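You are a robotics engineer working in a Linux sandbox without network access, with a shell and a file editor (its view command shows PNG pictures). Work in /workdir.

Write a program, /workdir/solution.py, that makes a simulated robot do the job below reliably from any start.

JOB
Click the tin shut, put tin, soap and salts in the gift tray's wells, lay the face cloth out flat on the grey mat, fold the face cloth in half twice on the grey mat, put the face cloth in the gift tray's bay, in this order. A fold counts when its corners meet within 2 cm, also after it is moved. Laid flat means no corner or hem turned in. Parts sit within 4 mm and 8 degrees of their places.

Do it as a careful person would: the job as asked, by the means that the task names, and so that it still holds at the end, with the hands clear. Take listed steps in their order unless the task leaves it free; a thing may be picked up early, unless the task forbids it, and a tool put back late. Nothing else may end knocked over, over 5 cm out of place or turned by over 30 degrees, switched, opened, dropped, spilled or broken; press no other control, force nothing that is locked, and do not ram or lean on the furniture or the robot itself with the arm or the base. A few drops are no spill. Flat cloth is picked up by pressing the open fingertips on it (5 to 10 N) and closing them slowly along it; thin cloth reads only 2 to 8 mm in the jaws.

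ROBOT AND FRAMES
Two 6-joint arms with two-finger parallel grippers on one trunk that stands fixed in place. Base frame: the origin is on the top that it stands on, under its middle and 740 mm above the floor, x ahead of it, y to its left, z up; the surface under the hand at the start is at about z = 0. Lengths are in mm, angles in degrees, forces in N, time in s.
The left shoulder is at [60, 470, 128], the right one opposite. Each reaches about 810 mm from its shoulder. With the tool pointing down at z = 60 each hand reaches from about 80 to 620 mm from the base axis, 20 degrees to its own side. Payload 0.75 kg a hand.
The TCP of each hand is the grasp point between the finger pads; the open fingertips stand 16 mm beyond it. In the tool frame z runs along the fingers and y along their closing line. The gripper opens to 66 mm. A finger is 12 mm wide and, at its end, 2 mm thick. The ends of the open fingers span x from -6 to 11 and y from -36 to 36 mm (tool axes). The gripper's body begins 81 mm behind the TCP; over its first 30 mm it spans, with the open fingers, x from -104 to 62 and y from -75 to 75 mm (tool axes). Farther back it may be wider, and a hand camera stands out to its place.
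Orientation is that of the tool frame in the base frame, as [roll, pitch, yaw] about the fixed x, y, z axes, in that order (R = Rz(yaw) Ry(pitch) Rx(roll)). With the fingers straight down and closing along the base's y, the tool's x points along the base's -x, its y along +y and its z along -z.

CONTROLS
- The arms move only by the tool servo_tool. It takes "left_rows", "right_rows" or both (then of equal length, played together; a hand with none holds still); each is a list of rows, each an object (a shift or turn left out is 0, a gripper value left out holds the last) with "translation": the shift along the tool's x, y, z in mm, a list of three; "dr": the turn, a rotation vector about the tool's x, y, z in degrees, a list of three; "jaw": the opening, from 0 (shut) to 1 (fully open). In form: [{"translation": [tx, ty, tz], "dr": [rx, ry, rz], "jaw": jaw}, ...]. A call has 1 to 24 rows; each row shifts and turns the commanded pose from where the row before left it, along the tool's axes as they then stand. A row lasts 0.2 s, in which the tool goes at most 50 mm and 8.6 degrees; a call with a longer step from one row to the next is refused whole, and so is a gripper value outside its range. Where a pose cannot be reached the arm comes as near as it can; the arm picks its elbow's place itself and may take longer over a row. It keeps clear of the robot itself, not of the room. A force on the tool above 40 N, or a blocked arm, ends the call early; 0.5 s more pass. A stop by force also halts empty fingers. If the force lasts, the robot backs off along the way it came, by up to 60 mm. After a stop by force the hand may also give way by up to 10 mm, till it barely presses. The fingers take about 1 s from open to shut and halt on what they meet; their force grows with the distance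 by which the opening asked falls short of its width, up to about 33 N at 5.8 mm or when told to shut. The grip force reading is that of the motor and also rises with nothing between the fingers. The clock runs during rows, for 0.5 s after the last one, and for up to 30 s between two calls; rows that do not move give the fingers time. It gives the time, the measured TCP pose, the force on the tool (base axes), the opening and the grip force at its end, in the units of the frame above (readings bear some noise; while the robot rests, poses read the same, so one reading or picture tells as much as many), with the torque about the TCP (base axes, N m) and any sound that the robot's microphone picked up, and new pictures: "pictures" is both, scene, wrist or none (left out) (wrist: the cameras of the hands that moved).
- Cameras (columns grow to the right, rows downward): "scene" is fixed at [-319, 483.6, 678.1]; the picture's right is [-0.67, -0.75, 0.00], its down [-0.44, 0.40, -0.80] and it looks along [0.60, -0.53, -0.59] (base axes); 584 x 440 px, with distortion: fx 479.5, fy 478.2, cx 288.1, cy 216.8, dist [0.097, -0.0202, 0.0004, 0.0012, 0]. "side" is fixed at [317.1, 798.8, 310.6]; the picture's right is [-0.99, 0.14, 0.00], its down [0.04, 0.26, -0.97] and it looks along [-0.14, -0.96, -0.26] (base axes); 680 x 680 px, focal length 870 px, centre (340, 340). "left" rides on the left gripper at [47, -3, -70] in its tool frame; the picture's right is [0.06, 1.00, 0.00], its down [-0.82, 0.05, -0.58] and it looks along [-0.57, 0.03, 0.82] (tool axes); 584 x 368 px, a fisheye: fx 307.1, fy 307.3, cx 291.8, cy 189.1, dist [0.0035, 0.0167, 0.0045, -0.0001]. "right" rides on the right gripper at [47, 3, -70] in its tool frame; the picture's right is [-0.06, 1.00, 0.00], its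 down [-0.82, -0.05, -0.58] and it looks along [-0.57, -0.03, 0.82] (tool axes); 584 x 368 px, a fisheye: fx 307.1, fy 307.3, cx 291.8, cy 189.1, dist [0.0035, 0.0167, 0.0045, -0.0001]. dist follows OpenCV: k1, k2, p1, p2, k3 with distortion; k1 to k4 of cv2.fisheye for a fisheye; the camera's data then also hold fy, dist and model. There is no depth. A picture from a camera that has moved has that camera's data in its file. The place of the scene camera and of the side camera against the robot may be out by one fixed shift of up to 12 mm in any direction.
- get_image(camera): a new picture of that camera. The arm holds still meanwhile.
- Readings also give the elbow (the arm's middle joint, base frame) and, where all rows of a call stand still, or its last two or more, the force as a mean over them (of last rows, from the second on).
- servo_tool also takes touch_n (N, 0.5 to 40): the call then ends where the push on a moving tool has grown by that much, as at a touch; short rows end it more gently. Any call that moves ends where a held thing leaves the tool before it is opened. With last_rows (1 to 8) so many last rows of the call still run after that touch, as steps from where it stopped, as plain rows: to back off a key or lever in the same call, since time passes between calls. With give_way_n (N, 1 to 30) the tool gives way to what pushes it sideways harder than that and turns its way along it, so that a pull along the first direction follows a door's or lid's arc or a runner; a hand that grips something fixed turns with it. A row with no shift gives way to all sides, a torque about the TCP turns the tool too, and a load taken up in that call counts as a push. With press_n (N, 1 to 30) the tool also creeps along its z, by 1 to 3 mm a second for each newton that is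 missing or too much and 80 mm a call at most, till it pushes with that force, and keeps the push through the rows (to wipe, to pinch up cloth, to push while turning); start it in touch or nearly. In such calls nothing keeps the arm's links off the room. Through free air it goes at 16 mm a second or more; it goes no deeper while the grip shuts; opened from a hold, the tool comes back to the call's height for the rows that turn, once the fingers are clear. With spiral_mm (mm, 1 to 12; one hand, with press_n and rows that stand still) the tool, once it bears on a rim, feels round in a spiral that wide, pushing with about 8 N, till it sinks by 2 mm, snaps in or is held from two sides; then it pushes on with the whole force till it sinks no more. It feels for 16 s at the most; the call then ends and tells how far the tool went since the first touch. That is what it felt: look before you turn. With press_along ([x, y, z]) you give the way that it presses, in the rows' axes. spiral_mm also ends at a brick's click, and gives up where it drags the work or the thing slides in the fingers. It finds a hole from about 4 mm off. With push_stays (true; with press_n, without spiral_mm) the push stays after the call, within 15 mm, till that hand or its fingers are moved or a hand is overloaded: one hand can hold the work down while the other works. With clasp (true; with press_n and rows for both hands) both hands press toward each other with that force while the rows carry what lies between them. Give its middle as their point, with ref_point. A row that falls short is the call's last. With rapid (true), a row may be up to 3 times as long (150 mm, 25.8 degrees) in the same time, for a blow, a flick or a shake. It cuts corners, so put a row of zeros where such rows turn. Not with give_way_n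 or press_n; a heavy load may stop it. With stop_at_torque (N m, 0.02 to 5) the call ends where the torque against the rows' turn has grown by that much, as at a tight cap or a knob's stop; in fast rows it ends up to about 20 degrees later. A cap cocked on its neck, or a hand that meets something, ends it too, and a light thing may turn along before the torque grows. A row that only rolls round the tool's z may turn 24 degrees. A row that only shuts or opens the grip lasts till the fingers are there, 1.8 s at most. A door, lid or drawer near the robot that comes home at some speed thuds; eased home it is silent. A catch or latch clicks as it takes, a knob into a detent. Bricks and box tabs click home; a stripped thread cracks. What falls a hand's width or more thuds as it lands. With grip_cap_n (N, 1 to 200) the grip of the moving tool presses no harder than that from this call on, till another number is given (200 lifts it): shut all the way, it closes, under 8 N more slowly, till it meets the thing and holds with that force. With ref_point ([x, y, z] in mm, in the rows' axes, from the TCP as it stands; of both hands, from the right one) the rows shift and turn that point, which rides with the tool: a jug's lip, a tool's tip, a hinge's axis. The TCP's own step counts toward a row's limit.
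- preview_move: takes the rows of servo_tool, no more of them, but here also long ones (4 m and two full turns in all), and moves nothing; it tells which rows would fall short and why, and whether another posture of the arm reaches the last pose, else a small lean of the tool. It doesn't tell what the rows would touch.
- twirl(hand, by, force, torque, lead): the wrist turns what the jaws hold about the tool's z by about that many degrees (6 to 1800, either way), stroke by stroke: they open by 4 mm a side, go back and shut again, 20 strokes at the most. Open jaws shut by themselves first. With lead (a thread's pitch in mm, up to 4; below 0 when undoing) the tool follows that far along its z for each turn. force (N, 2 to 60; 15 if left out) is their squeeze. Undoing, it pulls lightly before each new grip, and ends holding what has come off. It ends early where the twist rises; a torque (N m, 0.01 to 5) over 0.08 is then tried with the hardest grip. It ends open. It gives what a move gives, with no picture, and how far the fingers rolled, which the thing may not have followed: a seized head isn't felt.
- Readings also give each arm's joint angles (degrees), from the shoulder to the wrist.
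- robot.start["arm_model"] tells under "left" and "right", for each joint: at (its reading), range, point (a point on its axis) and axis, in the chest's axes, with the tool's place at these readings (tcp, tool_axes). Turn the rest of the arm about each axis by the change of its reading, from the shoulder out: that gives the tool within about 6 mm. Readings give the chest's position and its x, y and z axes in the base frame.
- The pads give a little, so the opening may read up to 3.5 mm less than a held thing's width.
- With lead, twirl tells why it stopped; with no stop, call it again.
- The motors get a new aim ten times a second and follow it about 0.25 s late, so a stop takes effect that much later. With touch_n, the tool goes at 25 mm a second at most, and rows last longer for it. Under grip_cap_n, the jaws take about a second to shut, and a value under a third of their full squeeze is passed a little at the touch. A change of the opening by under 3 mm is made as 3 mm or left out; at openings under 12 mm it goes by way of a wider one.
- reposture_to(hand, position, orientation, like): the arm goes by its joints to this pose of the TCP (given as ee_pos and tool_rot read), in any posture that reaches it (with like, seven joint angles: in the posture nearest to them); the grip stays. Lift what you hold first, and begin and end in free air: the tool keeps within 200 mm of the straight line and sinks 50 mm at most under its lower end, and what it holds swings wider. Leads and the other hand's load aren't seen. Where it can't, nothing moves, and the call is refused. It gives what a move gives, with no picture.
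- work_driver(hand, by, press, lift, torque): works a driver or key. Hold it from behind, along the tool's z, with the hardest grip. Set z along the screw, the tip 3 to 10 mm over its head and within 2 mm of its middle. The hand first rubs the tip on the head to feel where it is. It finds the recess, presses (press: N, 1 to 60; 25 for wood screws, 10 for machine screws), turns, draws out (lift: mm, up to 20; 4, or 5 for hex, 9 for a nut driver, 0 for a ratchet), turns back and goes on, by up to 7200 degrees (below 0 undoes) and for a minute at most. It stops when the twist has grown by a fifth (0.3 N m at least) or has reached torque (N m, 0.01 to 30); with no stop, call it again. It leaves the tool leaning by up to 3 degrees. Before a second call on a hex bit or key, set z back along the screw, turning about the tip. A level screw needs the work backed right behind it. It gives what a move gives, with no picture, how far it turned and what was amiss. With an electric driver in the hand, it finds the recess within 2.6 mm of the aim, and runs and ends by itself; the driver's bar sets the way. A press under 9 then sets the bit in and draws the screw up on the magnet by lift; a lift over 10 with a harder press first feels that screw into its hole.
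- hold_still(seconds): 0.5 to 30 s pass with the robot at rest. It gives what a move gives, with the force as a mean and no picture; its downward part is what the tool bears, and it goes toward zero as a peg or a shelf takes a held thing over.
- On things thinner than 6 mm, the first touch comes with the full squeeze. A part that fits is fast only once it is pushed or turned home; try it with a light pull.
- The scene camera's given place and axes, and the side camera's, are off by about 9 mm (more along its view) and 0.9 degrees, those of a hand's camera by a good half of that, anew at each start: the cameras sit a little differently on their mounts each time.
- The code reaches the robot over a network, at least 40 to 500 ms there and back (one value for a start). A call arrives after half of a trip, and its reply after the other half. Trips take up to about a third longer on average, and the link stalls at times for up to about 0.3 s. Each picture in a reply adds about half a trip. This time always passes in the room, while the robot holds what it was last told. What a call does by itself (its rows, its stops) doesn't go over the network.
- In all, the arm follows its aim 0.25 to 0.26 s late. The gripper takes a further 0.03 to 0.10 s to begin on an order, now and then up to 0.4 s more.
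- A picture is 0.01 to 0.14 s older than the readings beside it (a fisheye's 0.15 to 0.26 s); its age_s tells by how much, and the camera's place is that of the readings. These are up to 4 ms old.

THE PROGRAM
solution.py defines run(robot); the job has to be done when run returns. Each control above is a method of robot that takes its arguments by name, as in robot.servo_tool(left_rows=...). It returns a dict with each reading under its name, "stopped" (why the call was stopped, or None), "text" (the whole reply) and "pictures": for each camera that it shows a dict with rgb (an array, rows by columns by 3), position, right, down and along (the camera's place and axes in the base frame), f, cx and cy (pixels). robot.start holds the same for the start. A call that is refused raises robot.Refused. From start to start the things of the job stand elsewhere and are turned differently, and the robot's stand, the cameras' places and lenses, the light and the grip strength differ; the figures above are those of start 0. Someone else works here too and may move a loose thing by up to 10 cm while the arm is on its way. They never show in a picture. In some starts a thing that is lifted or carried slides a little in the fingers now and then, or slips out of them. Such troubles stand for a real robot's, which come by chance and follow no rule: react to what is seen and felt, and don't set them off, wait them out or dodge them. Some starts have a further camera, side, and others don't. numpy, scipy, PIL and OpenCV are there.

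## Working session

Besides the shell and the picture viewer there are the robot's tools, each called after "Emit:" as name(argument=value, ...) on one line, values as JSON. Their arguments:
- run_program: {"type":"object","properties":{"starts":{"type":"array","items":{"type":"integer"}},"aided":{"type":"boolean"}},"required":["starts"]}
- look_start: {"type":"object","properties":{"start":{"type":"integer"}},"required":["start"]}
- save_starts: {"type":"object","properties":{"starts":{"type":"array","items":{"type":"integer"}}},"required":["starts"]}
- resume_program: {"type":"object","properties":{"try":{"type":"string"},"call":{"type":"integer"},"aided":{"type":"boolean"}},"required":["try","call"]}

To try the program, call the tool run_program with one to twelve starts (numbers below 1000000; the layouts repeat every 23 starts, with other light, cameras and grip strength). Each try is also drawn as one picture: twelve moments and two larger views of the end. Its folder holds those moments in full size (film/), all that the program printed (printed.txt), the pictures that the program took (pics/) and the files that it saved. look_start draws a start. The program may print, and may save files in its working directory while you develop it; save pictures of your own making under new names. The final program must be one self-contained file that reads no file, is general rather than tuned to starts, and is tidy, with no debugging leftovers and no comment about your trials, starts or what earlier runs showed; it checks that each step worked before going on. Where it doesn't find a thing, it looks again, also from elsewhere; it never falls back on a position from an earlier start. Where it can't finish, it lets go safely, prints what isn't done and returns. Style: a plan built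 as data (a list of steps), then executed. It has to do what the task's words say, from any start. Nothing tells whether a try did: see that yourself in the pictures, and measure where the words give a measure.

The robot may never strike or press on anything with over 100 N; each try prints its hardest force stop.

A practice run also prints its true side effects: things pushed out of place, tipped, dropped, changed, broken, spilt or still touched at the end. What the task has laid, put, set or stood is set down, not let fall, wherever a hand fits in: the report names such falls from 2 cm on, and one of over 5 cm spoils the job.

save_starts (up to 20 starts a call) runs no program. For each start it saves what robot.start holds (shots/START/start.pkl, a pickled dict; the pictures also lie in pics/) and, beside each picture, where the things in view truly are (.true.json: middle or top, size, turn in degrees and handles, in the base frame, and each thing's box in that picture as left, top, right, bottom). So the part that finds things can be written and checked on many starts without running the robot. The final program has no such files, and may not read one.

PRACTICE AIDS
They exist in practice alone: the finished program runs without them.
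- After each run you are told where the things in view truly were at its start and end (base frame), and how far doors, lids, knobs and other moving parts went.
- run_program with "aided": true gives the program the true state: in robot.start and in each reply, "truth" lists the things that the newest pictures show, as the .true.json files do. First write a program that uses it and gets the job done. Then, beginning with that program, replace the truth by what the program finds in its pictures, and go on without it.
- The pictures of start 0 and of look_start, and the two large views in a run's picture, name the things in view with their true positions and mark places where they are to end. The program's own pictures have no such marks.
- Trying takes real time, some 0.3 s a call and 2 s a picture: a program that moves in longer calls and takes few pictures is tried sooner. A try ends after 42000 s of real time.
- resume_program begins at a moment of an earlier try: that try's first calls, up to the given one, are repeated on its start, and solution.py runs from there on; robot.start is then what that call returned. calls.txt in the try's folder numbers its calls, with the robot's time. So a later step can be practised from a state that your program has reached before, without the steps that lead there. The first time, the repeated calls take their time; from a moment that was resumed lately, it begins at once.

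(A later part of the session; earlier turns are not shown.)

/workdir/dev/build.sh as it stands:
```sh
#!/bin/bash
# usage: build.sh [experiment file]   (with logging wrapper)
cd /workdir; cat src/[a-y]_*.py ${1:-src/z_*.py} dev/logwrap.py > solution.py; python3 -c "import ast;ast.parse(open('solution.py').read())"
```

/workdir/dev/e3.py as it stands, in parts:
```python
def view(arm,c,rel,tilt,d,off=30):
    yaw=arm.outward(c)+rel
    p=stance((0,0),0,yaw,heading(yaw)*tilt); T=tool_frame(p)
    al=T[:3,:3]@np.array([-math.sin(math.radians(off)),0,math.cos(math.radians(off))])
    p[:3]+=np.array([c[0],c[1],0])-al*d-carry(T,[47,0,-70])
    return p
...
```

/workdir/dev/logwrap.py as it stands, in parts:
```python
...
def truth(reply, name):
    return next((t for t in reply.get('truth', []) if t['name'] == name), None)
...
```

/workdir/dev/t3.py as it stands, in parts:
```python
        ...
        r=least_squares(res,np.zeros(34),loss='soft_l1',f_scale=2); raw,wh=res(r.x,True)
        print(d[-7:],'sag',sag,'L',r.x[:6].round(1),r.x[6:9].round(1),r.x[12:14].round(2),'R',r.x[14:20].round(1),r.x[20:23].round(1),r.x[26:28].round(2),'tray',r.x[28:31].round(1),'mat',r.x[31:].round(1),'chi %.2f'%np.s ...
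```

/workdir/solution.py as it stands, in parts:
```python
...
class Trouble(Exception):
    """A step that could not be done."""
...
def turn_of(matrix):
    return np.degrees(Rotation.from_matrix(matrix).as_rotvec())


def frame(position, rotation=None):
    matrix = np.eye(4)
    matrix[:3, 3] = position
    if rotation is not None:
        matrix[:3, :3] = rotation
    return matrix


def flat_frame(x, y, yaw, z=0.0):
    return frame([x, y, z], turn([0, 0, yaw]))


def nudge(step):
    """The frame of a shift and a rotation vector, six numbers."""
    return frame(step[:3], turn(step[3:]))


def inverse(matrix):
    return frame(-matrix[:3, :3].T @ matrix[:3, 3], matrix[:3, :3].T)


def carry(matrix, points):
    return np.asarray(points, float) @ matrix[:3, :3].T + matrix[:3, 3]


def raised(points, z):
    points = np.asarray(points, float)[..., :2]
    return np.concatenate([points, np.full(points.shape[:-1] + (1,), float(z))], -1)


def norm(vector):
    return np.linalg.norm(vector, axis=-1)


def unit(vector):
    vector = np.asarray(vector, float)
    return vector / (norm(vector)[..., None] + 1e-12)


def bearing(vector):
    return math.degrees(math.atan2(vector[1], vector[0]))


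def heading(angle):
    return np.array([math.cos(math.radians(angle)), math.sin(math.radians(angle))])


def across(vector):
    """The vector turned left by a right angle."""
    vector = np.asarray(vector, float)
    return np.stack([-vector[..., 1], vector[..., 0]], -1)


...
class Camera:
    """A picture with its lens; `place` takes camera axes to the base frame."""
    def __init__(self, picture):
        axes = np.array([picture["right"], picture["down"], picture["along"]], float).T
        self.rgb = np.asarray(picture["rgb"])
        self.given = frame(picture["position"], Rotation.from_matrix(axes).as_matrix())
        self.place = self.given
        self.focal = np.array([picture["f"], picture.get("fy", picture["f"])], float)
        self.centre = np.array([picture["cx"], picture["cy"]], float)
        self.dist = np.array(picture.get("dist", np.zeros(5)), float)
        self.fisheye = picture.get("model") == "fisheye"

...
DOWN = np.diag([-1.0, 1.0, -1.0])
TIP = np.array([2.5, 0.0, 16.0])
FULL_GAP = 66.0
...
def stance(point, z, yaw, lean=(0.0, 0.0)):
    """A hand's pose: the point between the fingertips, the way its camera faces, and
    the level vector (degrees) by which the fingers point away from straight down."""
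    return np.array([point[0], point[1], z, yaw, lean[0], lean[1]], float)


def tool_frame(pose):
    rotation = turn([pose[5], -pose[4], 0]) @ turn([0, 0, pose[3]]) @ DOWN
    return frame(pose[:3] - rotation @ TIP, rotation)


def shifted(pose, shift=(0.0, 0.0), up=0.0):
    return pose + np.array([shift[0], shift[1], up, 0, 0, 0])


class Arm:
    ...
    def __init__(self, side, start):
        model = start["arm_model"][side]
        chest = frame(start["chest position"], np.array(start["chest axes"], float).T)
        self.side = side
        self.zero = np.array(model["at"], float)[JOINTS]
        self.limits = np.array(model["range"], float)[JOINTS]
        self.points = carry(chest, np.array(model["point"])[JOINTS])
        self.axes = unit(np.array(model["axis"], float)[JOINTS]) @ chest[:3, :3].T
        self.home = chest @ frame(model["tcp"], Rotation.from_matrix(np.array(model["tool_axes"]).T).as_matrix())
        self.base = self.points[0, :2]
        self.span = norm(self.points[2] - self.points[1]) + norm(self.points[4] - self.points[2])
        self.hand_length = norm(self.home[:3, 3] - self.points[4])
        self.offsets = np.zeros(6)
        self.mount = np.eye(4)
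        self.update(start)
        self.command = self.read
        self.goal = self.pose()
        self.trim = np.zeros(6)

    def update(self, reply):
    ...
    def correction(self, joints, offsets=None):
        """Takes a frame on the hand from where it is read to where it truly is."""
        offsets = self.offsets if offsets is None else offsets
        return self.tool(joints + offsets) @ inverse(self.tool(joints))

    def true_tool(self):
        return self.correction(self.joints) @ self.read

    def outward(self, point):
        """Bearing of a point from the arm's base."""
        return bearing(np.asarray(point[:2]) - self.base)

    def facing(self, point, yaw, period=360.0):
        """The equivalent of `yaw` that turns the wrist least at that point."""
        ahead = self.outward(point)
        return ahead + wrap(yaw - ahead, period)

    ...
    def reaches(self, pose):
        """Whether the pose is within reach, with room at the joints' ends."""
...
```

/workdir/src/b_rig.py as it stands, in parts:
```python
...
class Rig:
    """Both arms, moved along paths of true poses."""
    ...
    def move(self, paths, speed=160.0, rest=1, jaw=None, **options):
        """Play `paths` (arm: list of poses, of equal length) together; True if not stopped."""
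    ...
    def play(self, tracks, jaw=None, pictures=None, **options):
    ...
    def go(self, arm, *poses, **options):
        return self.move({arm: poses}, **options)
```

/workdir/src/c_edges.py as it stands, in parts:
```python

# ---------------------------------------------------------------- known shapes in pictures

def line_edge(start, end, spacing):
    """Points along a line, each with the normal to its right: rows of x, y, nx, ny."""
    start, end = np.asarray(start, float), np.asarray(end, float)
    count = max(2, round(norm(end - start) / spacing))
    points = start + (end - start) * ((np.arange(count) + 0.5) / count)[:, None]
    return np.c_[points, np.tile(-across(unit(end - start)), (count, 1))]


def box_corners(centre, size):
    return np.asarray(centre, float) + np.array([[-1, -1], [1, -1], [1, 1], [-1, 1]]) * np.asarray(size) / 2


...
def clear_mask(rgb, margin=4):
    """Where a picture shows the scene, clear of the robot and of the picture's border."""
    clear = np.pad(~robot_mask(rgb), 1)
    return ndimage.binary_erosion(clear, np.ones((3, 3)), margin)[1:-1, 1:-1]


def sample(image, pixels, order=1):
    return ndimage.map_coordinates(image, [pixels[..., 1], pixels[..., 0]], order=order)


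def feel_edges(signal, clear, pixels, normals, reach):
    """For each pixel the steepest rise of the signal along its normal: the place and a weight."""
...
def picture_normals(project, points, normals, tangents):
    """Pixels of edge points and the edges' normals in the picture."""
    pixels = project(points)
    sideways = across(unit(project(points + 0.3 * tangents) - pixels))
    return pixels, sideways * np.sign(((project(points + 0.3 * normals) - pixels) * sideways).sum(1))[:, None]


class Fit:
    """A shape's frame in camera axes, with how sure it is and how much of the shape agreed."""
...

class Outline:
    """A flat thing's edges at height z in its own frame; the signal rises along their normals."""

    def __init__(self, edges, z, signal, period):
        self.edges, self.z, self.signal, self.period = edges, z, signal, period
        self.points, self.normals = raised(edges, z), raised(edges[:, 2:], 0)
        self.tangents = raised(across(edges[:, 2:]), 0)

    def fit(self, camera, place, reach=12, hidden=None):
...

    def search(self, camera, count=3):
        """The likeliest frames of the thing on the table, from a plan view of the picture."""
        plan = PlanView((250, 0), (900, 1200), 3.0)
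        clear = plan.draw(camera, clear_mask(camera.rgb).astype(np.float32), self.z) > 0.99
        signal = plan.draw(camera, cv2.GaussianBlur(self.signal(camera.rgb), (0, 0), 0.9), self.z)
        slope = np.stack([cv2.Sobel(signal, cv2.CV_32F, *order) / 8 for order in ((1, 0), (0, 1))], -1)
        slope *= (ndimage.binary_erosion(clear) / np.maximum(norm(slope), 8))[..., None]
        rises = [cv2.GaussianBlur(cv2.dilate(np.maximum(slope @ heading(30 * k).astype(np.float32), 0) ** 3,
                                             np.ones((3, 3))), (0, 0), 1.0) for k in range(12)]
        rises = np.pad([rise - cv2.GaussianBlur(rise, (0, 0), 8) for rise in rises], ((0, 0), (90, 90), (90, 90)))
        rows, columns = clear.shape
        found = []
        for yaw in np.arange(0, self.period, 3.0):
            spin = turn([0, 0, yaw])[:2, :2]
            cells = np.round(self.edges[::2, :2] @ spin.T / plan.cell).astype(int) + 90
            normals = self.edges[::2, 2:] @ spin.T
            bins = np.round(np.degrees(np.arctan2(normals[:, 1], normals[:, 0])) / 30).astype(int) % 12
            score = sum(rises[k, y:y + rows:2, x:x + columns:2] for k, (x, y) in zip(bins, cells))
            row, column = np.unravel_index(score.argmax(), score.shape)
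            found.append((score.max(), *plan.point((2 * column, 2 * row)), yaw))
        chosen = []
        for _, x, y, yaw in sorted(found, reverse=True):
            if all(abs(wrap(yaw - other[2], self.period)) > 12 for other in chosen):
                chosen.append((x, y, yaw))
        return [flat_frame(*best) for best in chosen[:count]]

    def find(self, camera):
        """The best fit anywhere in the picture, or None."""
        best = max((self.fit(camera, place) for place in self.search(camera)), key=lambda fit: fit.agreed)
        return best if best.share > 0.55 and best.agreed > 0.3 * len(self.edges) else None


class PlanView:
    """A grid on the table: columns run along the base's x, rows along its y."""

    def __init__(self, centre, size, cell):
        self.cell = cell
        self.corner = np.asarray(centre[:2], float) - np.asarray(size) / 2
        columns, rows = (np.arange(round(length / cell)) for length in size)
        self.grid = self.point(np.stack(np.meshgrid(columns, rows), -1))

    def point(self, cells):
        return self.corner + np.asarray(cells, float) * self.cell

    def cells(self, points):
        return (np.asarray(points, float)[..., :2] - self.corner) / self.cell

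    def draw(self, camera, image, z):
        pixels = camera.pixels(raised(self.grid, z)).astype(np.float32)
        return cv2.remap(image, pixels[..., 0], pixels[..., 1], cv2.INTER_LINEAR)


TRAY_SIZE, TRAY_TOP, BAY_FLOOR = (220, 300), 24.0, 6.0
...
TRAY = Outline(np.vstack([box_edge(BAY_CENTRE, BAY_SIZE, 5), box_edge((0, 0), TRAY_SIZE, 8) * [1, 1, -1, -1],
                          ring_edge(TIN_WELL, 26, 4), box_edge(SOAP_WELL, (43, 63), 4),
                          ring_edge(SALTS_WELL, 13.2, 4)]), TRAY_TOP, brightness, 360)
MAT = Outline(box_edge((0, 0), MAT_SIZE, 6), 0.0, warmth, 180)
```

```bash
cd /workdir; python3 - <<'E'
s=open('src/c_edges.py').read()
a=s.index('class Outline:'); b=s.index('    def search(self')
s=s[:a]+'''class Edges:
    """Points on a thing's edges in its own frame; a picture's signal rises along their normals."""

    def __init__(self, points, normals, tangents, signal):
        self.points, self.normals, self.tangents, self.signal = points, normals, tangents, signal

    def fit(self, camera, place, reach=12, clear=None):
        """Refine the thing's frame `place` against the picture, in all six degrees of freedom."""
        signal = cv2.GaussianBlur(self.signal(camera.rgb), (0, 0), 0.7)
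        clear = clear_mask(camera.rgb) if clear is None else clear
        first, step = inverse(camera.place) @ place, np.zeros(6)
        slack = np.array([15, 15, 15, 3, 3, 3]) * reach / 12

        def project(points, step):
            return camera.project(carry(nudge(step) @ first, points))

        for span in [span for span in (24, 12, 12, 8, 5, 3, 2, 2) if span <= reach]:
            pixels, normals = picture_normals(lambda p: project(p, step), self.points, self.normals, self.tangents)
            found, weights = feel_edges(signal, clear, pixels, normals, span)
            solved = least_squares(
                lambda s: np.r_[weights * ((project(self.points, s) - found) * normals).sum(1), s / slack],
                step, loss="cauchy", f_scale=span / 5, max_nfev=15)
            step = solved.x
        misses = np.abs(((project(self.points, step) - found) * normals).sum(1))
        agreed = int(((weights > 0.25) & (misses < 0.7)).sum())
        in_view = sample(clear.astype(np.uint8), pixels, 0).sum()
        return Fit(nudge(step) @ first, solved.jac[:-6].T @ solved.jac[:-6], agreed, agreed / max(in_view, 1))


def finger_edges(gap):
    """The outlines of both fingers' ends, in the tool frame."""
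    points, normals, tangents = [], [], []
    for side in (-1, 1):
        for start, end, normal, shares in (
                ((-1.75, 0, 15.2), (-8.6, 0, -25), (-1, 0, 0), np.linspace(0.12, 1, 12)),
                ((-1.75, 0, 15.2), (8.6, 0, 15.2), (0, 0, 1), np.linspace(0.2, 0.8, 7)),
                ((8.8, -0.5, 15.2), (18.9, 10.4, -25), (1, 0, 0), np.linspace(0.12, 1, 12))):
            start, end = ((np.array(point) + [0, gap / 2, 0]) * [1, side, 1] for point in (start, end))
            points += list(start + (end - start) * shares[:, None])
            normals += [normal] * len(shares)
            tangents += [unit(end - start)] * len(shares)
    return Edges(np.array(points), np.array(normals, float), np.array(tangents),
                 lambda rgb: rgb.max(2).astype(np.float32))


class Outline(Edges):
    """The edges of a flat thing that lies on the table, at height z."""

    def __init__(self, edges, z, signal, period):
        super().__init__(raised(edges, z), raised(edges[:, 2:], 0), raised(across(edges[:, 2:]), 0), signal)
        self.edges, self.z, self.period = edges, z, period

'''+s[b:]
s=s.replace('def search(self, camera, count=3):','def search(self, camera, clear, count=3):').replace('plan.draw(camera, clear_mask(camera.rgb).astype(np.float32), self.z)','plan.draw(camera, clear.astype(np.float32), self.z)')
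a=s.index('    def find(self'); b=s.index('class PlanView')
s=s[:a]+'''    def find(self, camera, clear):
        """The best fit anywhere in the picture."""
        return max((self.fit(camera, place, 12, clear) for place in self.search(camera, clear)),
                   key=lambda fit: fit.agreed)

    def trusts(self, fit, part=0.3):
        """Whether the edges in view agree, and are at least that part of the whole outline."""
        return fit.share > 0.62 and fit.agreed > part * len(self.edges)


'''+s[b:]
s=s.replace('''def sample(image''','''def cloth_mask(rgb):
    """The pink of the face cloth, told from wood by its blue being near its green."""
    red, green, blue = np.moveaxis(cv2.GaussianBlur(rgb.astype(np.float32), (0, 0), 0.8), -1, 0)
    return (red > 1.22 * green + 4) & (green - blue < 0.42 * (red - green)) & (red > 1.15 * blue) & (red > 45)


def box_mask(camera, place, size, height, margin):
    """The pixels that a box standing at `place` covers."""
    corners = box_corners((0, 0), np.asarray(size) + 2 * margin)
    rim = np.vstack([line_edge(a, b, 10) for a, b in zip(corners, np.roll(corners, -1, 0))])
    mask = np.zeros(camera.rgb.shape[:2], np.uint8)
    for z in (0, height):
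        cv2.fillPoly(mask, [np.round(camera.pixels(carry(place, raised(rim, z)))).astype(np.int32)], 1)
    return mask > 0


def sample(image''')
open('src/c_edges.py','w').write(s)

s=open('src/a_base.py').read()
s=s.replace("TIP = np.array([2.5, 0.0, 16.0])","TIP = np.array([3.5, 0.0, 15.5])")
s=s.replace("""        self.mount = np.eye(4)
        self.update(start)
""","""        self.update(start)
        self.given_mount = inverse(self.read) @ Camera(start["pictures"][side]).place
        self.mount = self.given_mount
""")
s=s.replace("""        self.given = frame(picture["position"], Rotation.from_matrix(axes).as_matrix())
        self.place = self.given
""","""        self.place = frame(picture["position"], Rotation.from_matrix(axes).as_matrix())
""")
open('src/a_base.py','w').write(s)
E
cat > src/d_world.py <<'E'


# ---------------------------------------------------------------- looking and calibrating

HAND_POINTS = np.array([[x, y, z] for x, y, z in (
    (3, -36, 12), (3, 36, 12), (3, -50, -45), (3, 50, -45), (25, -75, -85), (25, 75, -85), (-25, -75, -85),
    (-25, 75, -85), (62, 0, -85), (-104, -25, -95), (-104, 25, -95), (-104, 0, -140), (0, 0, -140), (0, 0, -200))])


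def room_for_hand(pose, bases):
    """How far a hand at this pose stays from the mast and the arms' bases."""
    points = carry(tool_frame(pose), HAND_POINTS)
    mast = norm(points[:, :2] + np.outer(np.maximum(points[:, 2] - 80, 0), [0.3, 0]))
    room = (mast - np.where(points[:, 2] < 95, 50, 25)).min()
    for base in bases:
        room = min(room, (norm(points[:, :2] - base) - np.where(points[:, 2] < 25, 112, 65)).min())
    return room


class Sighting:
    """A shape seen by a hand's camera, with the arm's readings at that moment."""

    def __init__(self, arm, thing, fit, play):
        self.arm, self.thing, self.local = arm, thing, fit.local
        self.joints, self.read = arm.joints, arm.read
        spread = 0.36 * np.linalg.inv(fit.information + np.diag([1e-3] * 3 + [1e-2] * 3))
        spread += np.diag(np.repeat(play, 3) ** 2)
        self.whiten = np.linalg.cholesky(np.linalg.inv(spread)).T


class World:
    """Where tray and mat are, and the arms' calibration against them."""

    def __init__(self, rig):
        self.rig = rig
        self.arms = (rig.left, rig.right)
        self.places = {}
        self.sightings = []

    @property
    def tray(self):
        return self.places[TRAY]

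    @property
    def mat(self):
        return self.places[MAT]

    def can_stand(self, arm, pose, room=15):
        return room_for_hand(pose, [other.base for other in self.arms]) > room and arm.reaches(pose)

    def rest_pose(self, arm):
        """Out of the other arm's way, high over the table."""
        point = arm.base + [210, -0.1 * arm.base[1]]
        return stance(point, 220, arm.outward(point))

    def park(self, arm, **options):
        rest = self.rest_pose(arm)
        if norm(arm.goal[:3] - rest[:3]) > 5:
            self.travel(arm, rest, **options)

    def travel(self, arm, pose, height=110, speed=220, **options):
        """Go to a pose by way of a safe height."""
        path = [pose]
        if norm(pose[:2] - arm.goal[:2]) > 30:
            if pose[2] < height:
                path.insert(0, shifted(pose, up=height - pose[2]))
            if arm.goal[2] < height:
                path.insert(0, shifted(arm.goal, up=height - arm.goal[2]))
        return self.rig.go(arm, *path, speed=speed, **options)

    def vantage(self, arm, target, distance, twist=0.0, tilt=-15.0):
        """A pose near the wished one whose camera has `target` in the clear part of its view."""
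        wishes = sorted(((abs(more) / 30 + abs(lean) / 8 + (1 - near) * 14, more, lean, near)
                         for more in range(-150, 151, 30) for lean in (-16, -8, 0, 8, 16, 32, 48)
                         for near in (1.0, 0.9, 0.8)))
        for _, more, lean, near in wishes:
            yaw = arm.outward(target) + twist + more
            pose = stance((0, 0), 0, yaw, heading(yaw) * (tilt + lean))
            tool = tool_frame(pose)
            sight = tool[:3, :3] @ np.array([-0.5, 0, 0.866])
            pose[:3] += raised(target, 0) - sight * distance * near - carry(tool, arm.mount[:3, 3])
            if pose[2] > 100 and abs(tilt + lean) < 40 and self.can_stand(arm, pose, 40):
                return pose
        return None

    def camera(self, arm):
        """The arm's newest picture, placed by the calibration."""
        camera = Camera(self.rig.reply["pictures"][arm.side])
        camera.place = arm.true_tool() @ arm.mount
        return camera

    def look(self, arm, target, distance, twist=0.0, tilt=-15.0):
        """A picture of the target by that arm's camera, or None if it cannot get there."""
        pose = self.vantage(arm, target, distance, twist, tilt)
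        if pose is None:
            return None
        other = self.arms[arm is self.arms[0]]
        if norm(other.goal[:2] - pose[:2]) < 330:
            self.park(other)
        self.travel(arm, pose, rest=2, jaw=FULL_GAP, pictures="wrist")
        return self.camera(arm)

    def clear_for(self, thing, camera):
        """The pixels in which nothing known hides the thing's edges."""
        clear = clear_mask(camera.rgb) & ~ndimage.binary_dilation(cloth_mask(camera.rgb), iterations=4)
        if thing is MAT and TRAY in self.places:
            clear &= ~box_mask(camera, self.tray, TRAY_SIZE, TRAY_TOP, 15)
        return clear

    def level(self, place):
        return flat_frame(place[0, 3], place[1, 3], bearing(place[:, 0]))

    def discover(self, arm, thing, spots, part):
        """Search the table for a thing, from one spot after another."""
        for spot, twist in spots:
            for _ in range(2):
                camera = self.look(arm, spot, 430, twist, -28)
                if camera is None:
                    break
                fit = thing.find(camera, self.clear_for(thing, camera))
                if thing.trusts(fit, part):
                    self.places[thing] = self.level(camera.place @ fit.local)
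                    self.note(arm, thing, fit)
                    return True
                if not thing.trusts(fit, 0.2):
                    break
                spot = (camera.place @ fit.local)[:2, 3]
        return False

    def note(self, arm, thing, fit):
        self.sightings.append(Sighting(arm, thing, fit, (0.1, 0.05) if thing is None else (0.7, 0.15)))
        self.adjust()

    def sight(self, arm, thing, camera):
        """Add the picture's view of a thing that is already known to the calibration."""
        clear = self.clear_for(thing, camera)
        fit = max((thing.fit(camera, self.places[thing], reach, clear) for reach in (8, 24)),
                  key=lambda fit: fit.agreed)
        if thing.trusts(fit, 0.25) and norm((camera.place @ fit.local - self.places[thing])[:3, 3]) < 45:
            self.note(arm, thing, fit)
            return True
        return False

    def sight_fingers(self, arm, camera):
        """Tie the camera to the fingertips that it sees."""
        fit = finger_edges(arm.gap).fit(camera, camera.place @ inverse(arm.mount), 8, np.ones(camera.rgb.shape[:2]))
        if fit.share > 0.8:
            self.note(arm, None, fit)

    def adjust(self):
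        """Fit joint offsets, camera mounts and the things' places to all sightings."""
        things = list(self.places)
        priors = np.tile([1.0, 0.7, 0.7, 2.5, 2.5, 2.5, 5, 5, 5, 0.5, 0.5, 0.5], 2)

        def unpack(values):
            arms = {arm: (part[:6], arm.given_mount @ nudge(part[6:]))
                    for arm, part in zip(self.arms, values[:24].reshape(2, 12))}
            places = {thing: self.places[thing] @ flat_frame(*part)
                      for thing, part in zip(things, values[24:].reshape(-1, 3))}
            return arms, places

        def misses(values):
            arms, places = unpack(values)
            rows = [values[:24] / priors]
            for seen in self.sightings:
                offsets, mount = arms[seen.arm]
                expected = inverse(mount)
                if seen.thing is not None:
                    expected = expected @ inverse(seen.arm.correction(seen.joints, offsets) @ seen.read)
                    expected = expected @ places[seen.thing]
                miss = expected @ inverse(seen.local)
                rows.append(seen.whiten @ np.r_[miss[:3, 3], turn_of(miss[:3, :3])])
            return np.concatenate(rows)

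        mounts = [inverse(arm.given_mount) @ arm.mount for arm in self.arms]
        values = [np.r_[arm.offsets, mount[:3, 3], turn_of(mount[:3, :3])] for arm, mount in zip(self.arms, mounts)]
        solved = least_squares(misses, np.concatenate(values + [np.zeros(3 * len(things))]),
                               loss="soft_l1", f_scale=2.0, max_nfev=12, ftol=1e-3)
        arms, self.places = unpack(solved.x)
        for arm, (offsets, mount) in arms.items():
            before = arm.pose()
            arm.offsets, arm.mount = offsets, mount
            arm.goal = arm.goal + arm.pose() - before
        print("   adjust", len(self.sightings), "chi %.2f" % np.abs(solved.fun).mean(), np.abs(solved.fun).max().round(1), solved.x[:24], self.tray[:2, 3])  # DEBUG

    def survey(self):
        """Find tray and mat, and calibrate each arm on several views of them."""
        left, right = self.arms
        self.rig.move({arm: [self.rest_pose(arm)] for arm in self.arms}, speed=220, jaw=FULL_GAP)
        if not self.discover(left, TRAY, [((260, 170), 90), ((260, 20), 150), ((200, 280), -150), ((400, 170), 150),
                                          ((150, 120), 150)], 0.45):
            raise Trouble("the gift tray was not found")
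        for distance, twist, tilt in ((350, 150, -25), (260, 60, -5), (240, -30, 0), (330, -130, -15)):
            camera = self.look(left, self.tray[:2, 3], distance, twist, tilt)
            if camera is not None and self.sight(left, TRAY, camera) and tilt >= -5:
                camera.place = left.true_tool() @ left.mount
                self.sight_fingers(left, camera)
        if not self.discover(right, MAT, [((190, -170), -150), ((190, -170), 150), ((300, -250), -150),
                                          ((250, -50), -150), ((250, -350), 150)], 0.5):
            raise Trouble("the grey mat was not found")
        between = (self.tray[:2, 3] + self.mat[:2, 3]) / 2
        for arm, target, distance, twist, tilt in (
                (right, self.mat[:2, 3], 370, -60, -20), (right, between, 350, 0, 10),
                (right, self.mat[:2, 3], 400, 60, -20), (right, self.mat[:2, 3], 310, 150, -5),
                (left, between, 380, -150, -35), (left, self.mat[:2, 3], 370, 0, 12)):
            camera = self.look(arm, target, distance, twist, tilt)
            for thing in (MAT, TRAY) if camera is not None else ():
                self.sight(arm, thing, camera)
                camera.place = arm.true_tool() @ arm.mount
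            if camera is not None and arm is right and tilt >= -5:
                self.sight_fingers(arm, camera)
E
cat > dev/e4.py <<'E'

def cl(rig,cam='side',tag=''):
    cams=[c for c in cam.split(',') if c in rig.robot.start['pictures']] or ['scene']
    for c in cams: o=rig.robot.get_image(camera=c)
    t=truth(o,'face cloth')
    if t: print('   cloth',tag,t['own_corners'],t['lies_open'],t['top_z'])
def run(robot):
    rig=Rig(robot); W=World(rig); R=rig.right; L=rig.left
    W.survey(); W.park(L)
    tt=truth(robot.start,'grey mat'); off=W.mat[:2,3]-np.array(tt['top'][:2]); print('! mat off',off,bearing(W.mat[:,0]).__round__(1))
    print('CAL',dict(L=(L.offsets.tolist(),L.mount.tolist()),R=(R.offsets.tolist(),R.mount.tolist()),tray=W.tray.tolist(),mat=W.mat.tolist()))
    C=np.array(truth(robot.start,'face cloth')['own_corners']); W.look(R,C[:,:2].mean(0)+off,330,150,-25)
    k={1:0,2:1,3:2,4:3,5:4,6:5,10:6,12:7}
    y0=truth(robot.start,'scrub tin')['yaw']; v={88:0,31:1,-96:2,-86:3,105:4,-172:5,-8:6,-75:7}[int(y0)]
    c=C[2,:2]+off; base=bearing(C[3,:2]-C[2,:2]); inward=base+2
    # (inset, closing direction relative to the bisector, gap, force, rows)
    inset,rel,gap,force,rows=[(35,90,40,7,3),(40,0,40,7,3),(25,90,24,7,3),(35,45,30,7,3),(45,90,60,7,3),(35,90,40,12,1),(35,90,40,4,3),(28,0,24,10,3)][v]
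    p=c+heading(inward)*inset
    g=stance(p,10,R.facing(p,inward+rel+90,180))
    W.travel(R,shifted(g,up=30),jaw=gap,pictures='wrist')
    rig.go(R,g,speed=60); rig.go(R,R.goal,press_n=force,rest=3,pictures='wrist'); print(R.pose())
    rig.play({R:[R.goal]*(rows+1)},jaw=list(np.linspace(gap,0,rows+1)[1:]),press_n=force,pictures='wrist'); print('! v',v,'gap',R.gap,R.grip,R.pose())
    cl(rig)
    rig.go(R,shifted(R.goal,up=60),speed=100,pictures='wrist'); cl(rig); print('! lifted gap',R.gap)
    if R.gap>.5:
        rig.go(R,stance((300,-300),330,R.goal[3],heading(40)*20),speed=140,pictures='wrist',rest=5); cl(rig,'side,scene'); print('! gap',R.gap)
E
dev/build.sh dev/e4.py
```

```text
(no output)
```

Emit:
run_program(starts=[1,2,3,4,5,6,10,12], aided=true)

```text
start 1: the program ran to its end; ended at 117 s after 34 calls; force stops 0; side effects: face cloth is still touched; picture: runs/005_start1/film.png
truly, at the start (base frame, mm): scrub tin middle [242.0, 87.0, 23.0], turned 88.0 degrees; soap bar middle [340.0, 181.0, 20.0], turned 80.0 degrees; bath salt tube middle [244.0, 187.0, 37.0], turned 88.0 degrees; tin lid middle [339.0, 85.0, 12.0], turned 88.0 degrees; face cloth middle [306.0, -437.0, 22.0], its own corners [[272.0, -508.0, 3.0], [355.0, -454.0, 3.0], [352.0, -302.0, 3.0], [209.0, -481.0, 4.0]], 33% lying open; grey mat top [185.0, -110.0, 0.0], turned 90.0 degrees; gift tray's bay top [297.0, 135.0, 6.0], turned 88.0 degrees; gift tray middle [256.0, 136.0, 12.0], turned 88.0 degrees; cotton bud pot middle [675.0, -380.0, 48.0], turned -75.0 degrees
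truly, at the end (base frame, mm): scrub tin middle [242.0, 87.0, 23.0], turned 88.0 degrees; soap bar middle [340.0, 181.0, 20.0], turned 80.0 degrees; bath salt tube middle [244.0, 187.0, 37.0], turned 88.0 degrees; tin lid middle [339.0, 85.0, 12.0], turned 88.0 degrees; face cloth middle [293.0, -324.0, 149.0], its own corners [[265.0, -338.0, 4.0], [324.0, -242.0, 99.0], [317.0, -277.0, 342.0], [306.0, -275.0, 80.0]], 12% lying open; grey mat top [185.0, -110.0, 0.0], turned 90.0 degrees; gift tray's bay top [297.0, 135.0, 6.0], turned 88.0 degrees; gift tray middle [256.0, 136.0, 12.0], turned 88.0 degrees
wall 392 s | ! mat off [-7.   0.2] -0.3 / ! v 0 gap 4.4 28.9 [ 326.2 -326.5    3.2   53.5    0.4    0.7] / ! lifted gap 4.2 / ! gap 4.2

start 2: the program ran to its end; ended at 107 s after 28 calls; force stops 0; side effects: none; picture: runs/005_start2/film.png
truly, at the start (base frame, mm): scrub tin middle [237.0, 245.0, 23.0], turned 31.0 degrees; soap bar middle [369.0, 215.0, 20.0], turned 23.0 degrees; bath salt tube middle [321.0, 298.0, 37.0], turned 31.0 degrees; tin lid middle [289.0, 163.0, 12.0], turned 31.0 degrees; face cloth middle [350.0, -418.0, 20.0], its own corners [[304.0, -480.0, 3.0], [399.0, -447.0, 3.0], [419.0, -292.0, 3.0], [246.0, -448.0, 4.0]], 35% lying open; grey mat top [185.0, -110.0, 0.0], turned 90.0 degrees; gift tray's bay top [307.0, 225.0, 6.0], turned 31.0 degrees; gift tray middle [286.0, 260.0, 12.0], turned 31.0 degrees
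truly, at the end (base frame, mm): scrub tin middle [237.0, 245.0, 23.0], turned 31.0 degrees; soap bar middle [369.0, 215.0, 20.0], turned 23.0 degrees; bath salt tube middle [321.0, 298.0, 37.0], turned 31.0 degrees; tin lid middle [289.0, 163.0, 12.0], turned 31.0 degrees; face cloth middle [351.0, -416.0, 19.0], its own corners [[304.0, -481.0, 5.0], [399.0, -448.0, 3.0], [419.0, -290.0, 3.0], [246.0, -448.0, 4.0]], 35% lying open; grey mat top [185.0, -110.0, 0.0], turned 90.0 degrees; gift tray's bay top [307.0, 225.0, 6.0], turned 31.0 degrees; gift tray middle [286.0, 260.0, 12.0], turned 31.0 degrees; cotton bud pot middle [675.0, -380.0, 48.0], turned -75.0 degrees; jar candle middle [665.0, -500.0, 45.0], turned -100.0 degrees
wall 354 s | ! mat off [ 0.  -3.1] -0.2 / ! v 1 gap 2.9 5.9 [ 393.9 -319.8    4.1  -45.9    0.5    0.8] / ! lifted gap 0.0

start 3: the program ran to its end; ended at 81 s after 24 calls; force stops 0; side effects: none; picture: runs/005_start3/film.png
truly, at the start (base frame, mm): scrub tin middle [267.0, 243.0, 23.0], turned -96.0 degrees; soap bar middle [164.0, 155.0, 20.0], turned -104.0 degrees; bath salt tube middle [259.0, 143.0, 37.0], turned -96.0 degrees; tin lid middle [170.0, 250.0, 12.0], turned -96.0 degrees; face cloth middle [283.0, -552.0, 21.0], its own corners [[271.0, -627.0, 5.0], [336.0, -551.0, 3.0], [284.0, -411.0, 3.0], [194.0, -623.0, 4.0]], 34% lying open; grey mat top [185.0, -210.0, 0.0], turned 90.0 degrees; gift tray's bay top [209.0, 198.0, 6.0], turned -96.0 degrees; gift tray middle [250.0, 194.0, 12.0], turned -96.0 degrees
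truly, at the end (base frame, mm): scrub tin middle [267.0, 243.0, 23.0], turned -96.0 degrees; soap bar middle [164.0, 155.0, 20.0], turned -104.0 degrees; bath salt tube middle [259.0, 143.0, 37.0], turned -96.0 degrees; tin lid middle [170.0, 250.0, 12.0], turned -96.0 degrees; face cloth middle [282.0, -552.0, 21.0], its own corners [[271.0, -627.0, 5.0], [336.0, -551.0, 3.0], [283.0, -410.0, 3.0], [194.0, -623.0, 4.0]], 34% lying open; grey mat top [185.0, -210.0, 0.0], turned 90.0 degrees; gift tray's bay top [209.0, 198.0, 6.0], turned -96.0 degrees; gift tray middle [250.0, 194.0, 12.0], turned -96.0 degrees; cotton bud pot middle [675.0, -480.0, 48.0], turned -75.0 degrees; jar candle middle [665.0, -600.0, 45.0], turned -100.0 degrees
wall 263 s | ! mat off [ 7.9 -0.1] -0.3 / ! v 2 gap 0.0 8.6 [ 285.6 -431.4    3.7   68.9    0.6    0.7] / ! lifted gap 0.0

start 4: the program ran to its end; ended at 92 s after 24 calls; force stops 0; side effects: none; picture: runs/005_start4/film.png
truly, at the start (base frame, mm): scrub tin middle [204.0, 263.0, 23.0], turned -86.0 degrees; soap bar middle [117.0, 158.0, 20.0], turned -94.0 degrees; bath salt tube middle [213.0, 163.0, 37.0], turned -86.0 degrees; tin lid middle [108.0, 254.0, 12.0], turned -86.0 degrees; face cloth middle [310.0, -505.0, 20.0], its own corners [[286.0, -575.0, 4.0], [364.0, -515.0, 3.0], [335.0, -363.0, 3.0], [205.0, -560.0, 4.0]], 35% lying open; grey mat top [185.0, -210.0, 0.0], turned 90.0 degrees; gift tray's bay top [155.0, 209.0, 6.0], turned -86.0 degrees; gift tray middle [196.0, 212.0, 12.0], turned -86.0 degrees; cotton bud pot middle [675.0, -480.0, 48.0], turned -75.0 degrees
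truly, at the end (base frame, mm): scrub tin middle [204.0, 263.0, 23.0], turned -86.0 degrees; soap bar middle [117.0, 158.0, 20.0], turned -94.0 degrees; bath salt tube middle [213.0, 163.0, 37.0], turned -86.0 degrees; tin lid middle [108.0, 254.0, 12.0], turned -86.0 degrees; face cloth middle [310.0, -505.0, 20.0], its own corners [[286.0, -575.0, 4.0], [364.0, -515.0, 3.0], [333.0, -363.0, 3.0], [205.0, -560.0, 4.0]], 36% lying open; grey mat top [185.0, -210.0, 0.0], turned 90.0 degrees; gift tray's bay top [155.0, 209.0, 6.0], turned -86.0 degrees; gift tray middle [196.0, 212.0, 12.0], turned -86.0 degrees; cotton bud pot middle [675.0, -480.0, 48.0], turned -75.0 degrees; jar candle middle [665.0, -600.0, 45.0], turned -100.0 degrees
wall 256 s | ! mat off [-2.7 -2. ] 179.4 / ! v 3 gap 0.0 22.9 [ 316.2 -391.     0.7   13.7    0.6    0.9] / ! lifted gap 0.0

start 5: the program ran to its end; ended at 127 s after 35 calls; force stops 0; side effects: face cloth is still touched; picture: runs/005_start5/film.png
truly, at the start (base frame, mm): scrub tin middle [288.0, 172.0, 23.0], turned 105.0 degrees; soap bar middle [354.0, 290.0, 20.0], turned 97.0 degrees; bath salt tube middle [261.0, 268.0, 37.0], turned 105.0 degrees; tin lid middle [381.0, 198.0, 12.0], turned 105.0 degrees; face cloth middle [271.0, -333.0, 21.0], its own corners [[260.0, -407.0, 5.0], [327.0, -338.0, 3.0], [285.0, -192.0, 3.0], [179.0, -399.0, 5.0]], 35% lying open; grey mat top [185.0, -60.0, 0.0], turned 90.0 degrees; gift tray's bay top [327.0, 233.0, 6.0], turned 105.0 degrees; gift tray middle [287.0, 223.0, 12.0], turned 105.0 degrees; cotton bud pot middle [675.0, -330.0, 48.0], turned -75.0 degrees
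truly, at the end (base frame, mm): scrub tin middle [288.0, 172.0, 23.0], turned 105.0 degrees; soap bar middle [354.0, 290.0, 20.0], turned 97.0 degrees; bath salt tube middle [261.0, 268.0, 37.0], turned 105.0 degrees; tin lid middle [381.0, 198.0, 12.0], turned 105.0 degrees; face cloth middle [301.0, -329.0, 163.0], its own corners [[279.0, -364.0, 3.0], [281.0, -246.0, 111.0], [319.0, -272.0, 350.0], [275.0, -276.0, 94.0]], 12% lying open; grey mat top [185.0, -60.0, 0.0], turned 90.0 degrees; gift tray's bay top [327.0, 233.0, 6.0], turned 105.0 degrees; gift tray middle [287.0, 223.0, 12.0], turned 105.0 degrees
wall 422 s | ! mat off [-2.5  0. ] 179.5 / ! v 4 gap 6.0 13.9 [ 267.  -229.7    3.4   64.9    0.8    0.9] / ! lifted gap 5.2 / ! gap 4.6

start 6: the program ran to its end; ended at 113 s after 34 calls; force stops 0; side effects: face cloth is still touched; picture: runs/005_start6/film.png
truly, at the start (base frame, mm): scrub tin middle [285.0, 184.0, 23.0], turned -172.0 degrees; soap bar middle [176.0, 264.0, 20.0], turned 180.0 degrees; bath salt tube middle [186.0, 169.0, 37.0], turned -172.0 degrees; tin lid middle [270.0, 280.0, 12.0], turned -172.0 degrees; face cloth middle [277.0, -406.0, 22.0], its own corners [[249.0, -476.0, 6.0], [329.0, -418.0, 3.0], [301.0, -267.0, 3.0], [179.0, -457.0, 4.0]], 33% lying open; grey mat top [185.0, -110.0, 0.0], turned 90.0 degrees; gift tray's bay top [229.0, 230.0, 6.0], turned -172.0 degrees; gift tray middle [234.0, 189.0, 12.0], turned -172.0 degrees; cotton bud pot middle [675.0, -380.0, 48.0], turned -75.0 degrees
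truly, at the end (base frame, mm): scrub tin middle [285.0, 184.0, 23.0], turned -172.0 degrees; soap bar middle [176.0, 264.0, 20.0], turned 180.0 degrees; bath salt tube middle [186.0, 169.0, 37.0], turned -172.0 degrees; tin lid middle [270.0, 280.0, 12.0], turned -172.0 degrees; face cloth middle [287.0, -323.0, 149.0], its own corners [[263.0, -343.0, 4.0], [300.0, -243.0, 92.0], [309.0, -278.0, 346.0], [284.0, -263.0, 86.0]], 12% lying open; grey mat top [185.0, -110.0, 0.0], turned 90.0 degrees; gift tray's bay top [229.0, 230.0, 6.0], turned -172.0 degrees; gift tray middle [234.0, 189.0, 12.0], turned -172.0 degrees
wall 413 s | ! mat off [-5.8 -2.5] -0.1 / ! v 5 gap 4.4 33.2 [ 281.8 -293.3    3.9   59.2    1.1    1.1] / ! lifted gap 4.4 / ! gap 4.4

start 10: the program ran to its end; ended at 123 s after 33 calls; force stops 0; side effects: none; picture: runs/005_start10/film.png
truly, at the start (base frame, mm): scrub tin middle [221.0, 225.0, 23.0], turned -8.0 degrees; soap bar middle [304.0, 118.0, 20.0], turned -16.0 degrees; bath salt tube middle [320.0, 213.0, 37.0], turned -8.0 degrees; tin lid middle [209.0, 129.0, 12.0], turned -8.0 degrees; face cloth middle [302.0, -391.0, 21.0], its own corners [[282.0, -464.0, 8.0], [356.0, -397.0, 3.0], [315.0, -250.0, 3.0], [216.0, -455.0, 5.0]], 33% lying open; grey mat top [185.0, -110.0, 0.0], turned 90.0 degrees; gift tray's bay top [263.0, 166.0, 6.0], turned -8.0 degrees; gift tray middle [269.0, 206.0, 12.0], turned -8.0 degrees
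truly, at the end (base frame, mm): scrub tin middle [221.0, 225.0, 23.0], turned -8.0 degrees; soap bar middle [304.0, 118.0, 20.0], turned -16.0 degrees; bath salt tube middle [320.0, 213.0, 37.0], turned -8.0 degrees; tin lid middle [209.0, 129.0, 12.0], turned -8.0 degrees; face cloth middle [291.0, -313.0, 22.0], its own corners [[262.0, -377.0, 3.0], [272.0, -259.0, 3.0], [167.0, -267.0, 15.0], [229.0, -264.0, 3.0]], 24% lying open; grey mat top [185.0, -110.0, 0.0], turned 90.0 degrees; gift tray's bay top [263.0, 166.0, 6.0], turned -8.0 degrees; gift tray middle [269.0, 206.0, 12.0], turned -8.0 degrees
wall 425 s | ! mat off [-3.5  0.5] 0.1 / ! v 6 gap 4.0 33.0 [ 301.6 -279.8    4.    66.4    0.8    0.8] / ! lifted gap 4.0 / ! gap 0.0

start 12: the program ran to its end; ended at 90 s after 24 calls; force stops 0; side effects: none; picture: runs/005_start12/film.png
truly, at the start (base frame, mm): scrub tin middle [222.0, 262.0, 23.0], turned -75.0 degrees; soap bar middle [156.0, 144.0, 20.0], turned -83.0 degrees; bath salt tube middle [249.0, 166.0, 37.0], turned -75.0 degrees; tin lid middle [129.0, 236.0, 12.0], turned -75.0 degrees; face cloth middle [309.0, -542.0, 23.0], its own corners [[299.0, -616.0, 5.0], [359.0, -537.0, 3.0], [291.0, -402.0, 3.0], [231.0, -619.0, 4.0]], 32% lying open; grey mat top [185.0, -210.0, 0.0], turned 90.0 degrees; gift tray's bay top [183.0, 201.0, 6.0], turned -75.0 degrees; gift tray middle [223.0, 211.0, 12.0], turned -75.0 degrees
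truly, at the end (base frame, mm): scrub tin middle [222.0, 262.0, 23.0], turned -75.0 degrees; soap bar middle [156.0, 144.0, 20.0], turned -83.0 degrees; bath salt tube middle [249.0, 166.0, 37.0], turned -75.0 degrees; tin lid middle [129.0, 236.0, 12.0], turned -75.0 degrees; face cloth middle [309.0, -541.0, 21.0], its own corners [[302.0, -618.0, 3.0], [359.0, -537.0, 3.0], [289.0, -400.0, 3.0], [230.0, -619.0, 5.0]], 33% lying open; grey mat top [185.0, -210.0, 0.0], turned 90.0 degrees; gift tray's bay top [183.0, 201.0, 6.0], turned -75.0 degrees; gift tray middle [223.0, 211.0, 12.0], turned -75.0 degrees; cotton bud pot middle [675.0, -480.0, 48.0], turned -75.0 degrees; jar candle middle [665.0, -600.0, 45.0], turned -100.0 degrees
wall 313 s | ! mat off [ 4.8 -1.8] 179.7 / ! v 7 gap 0.0 10.2 [ 294.2 -429.3    2.2  -13.4    1.     0.7] / ! lifted gap 0.0
```

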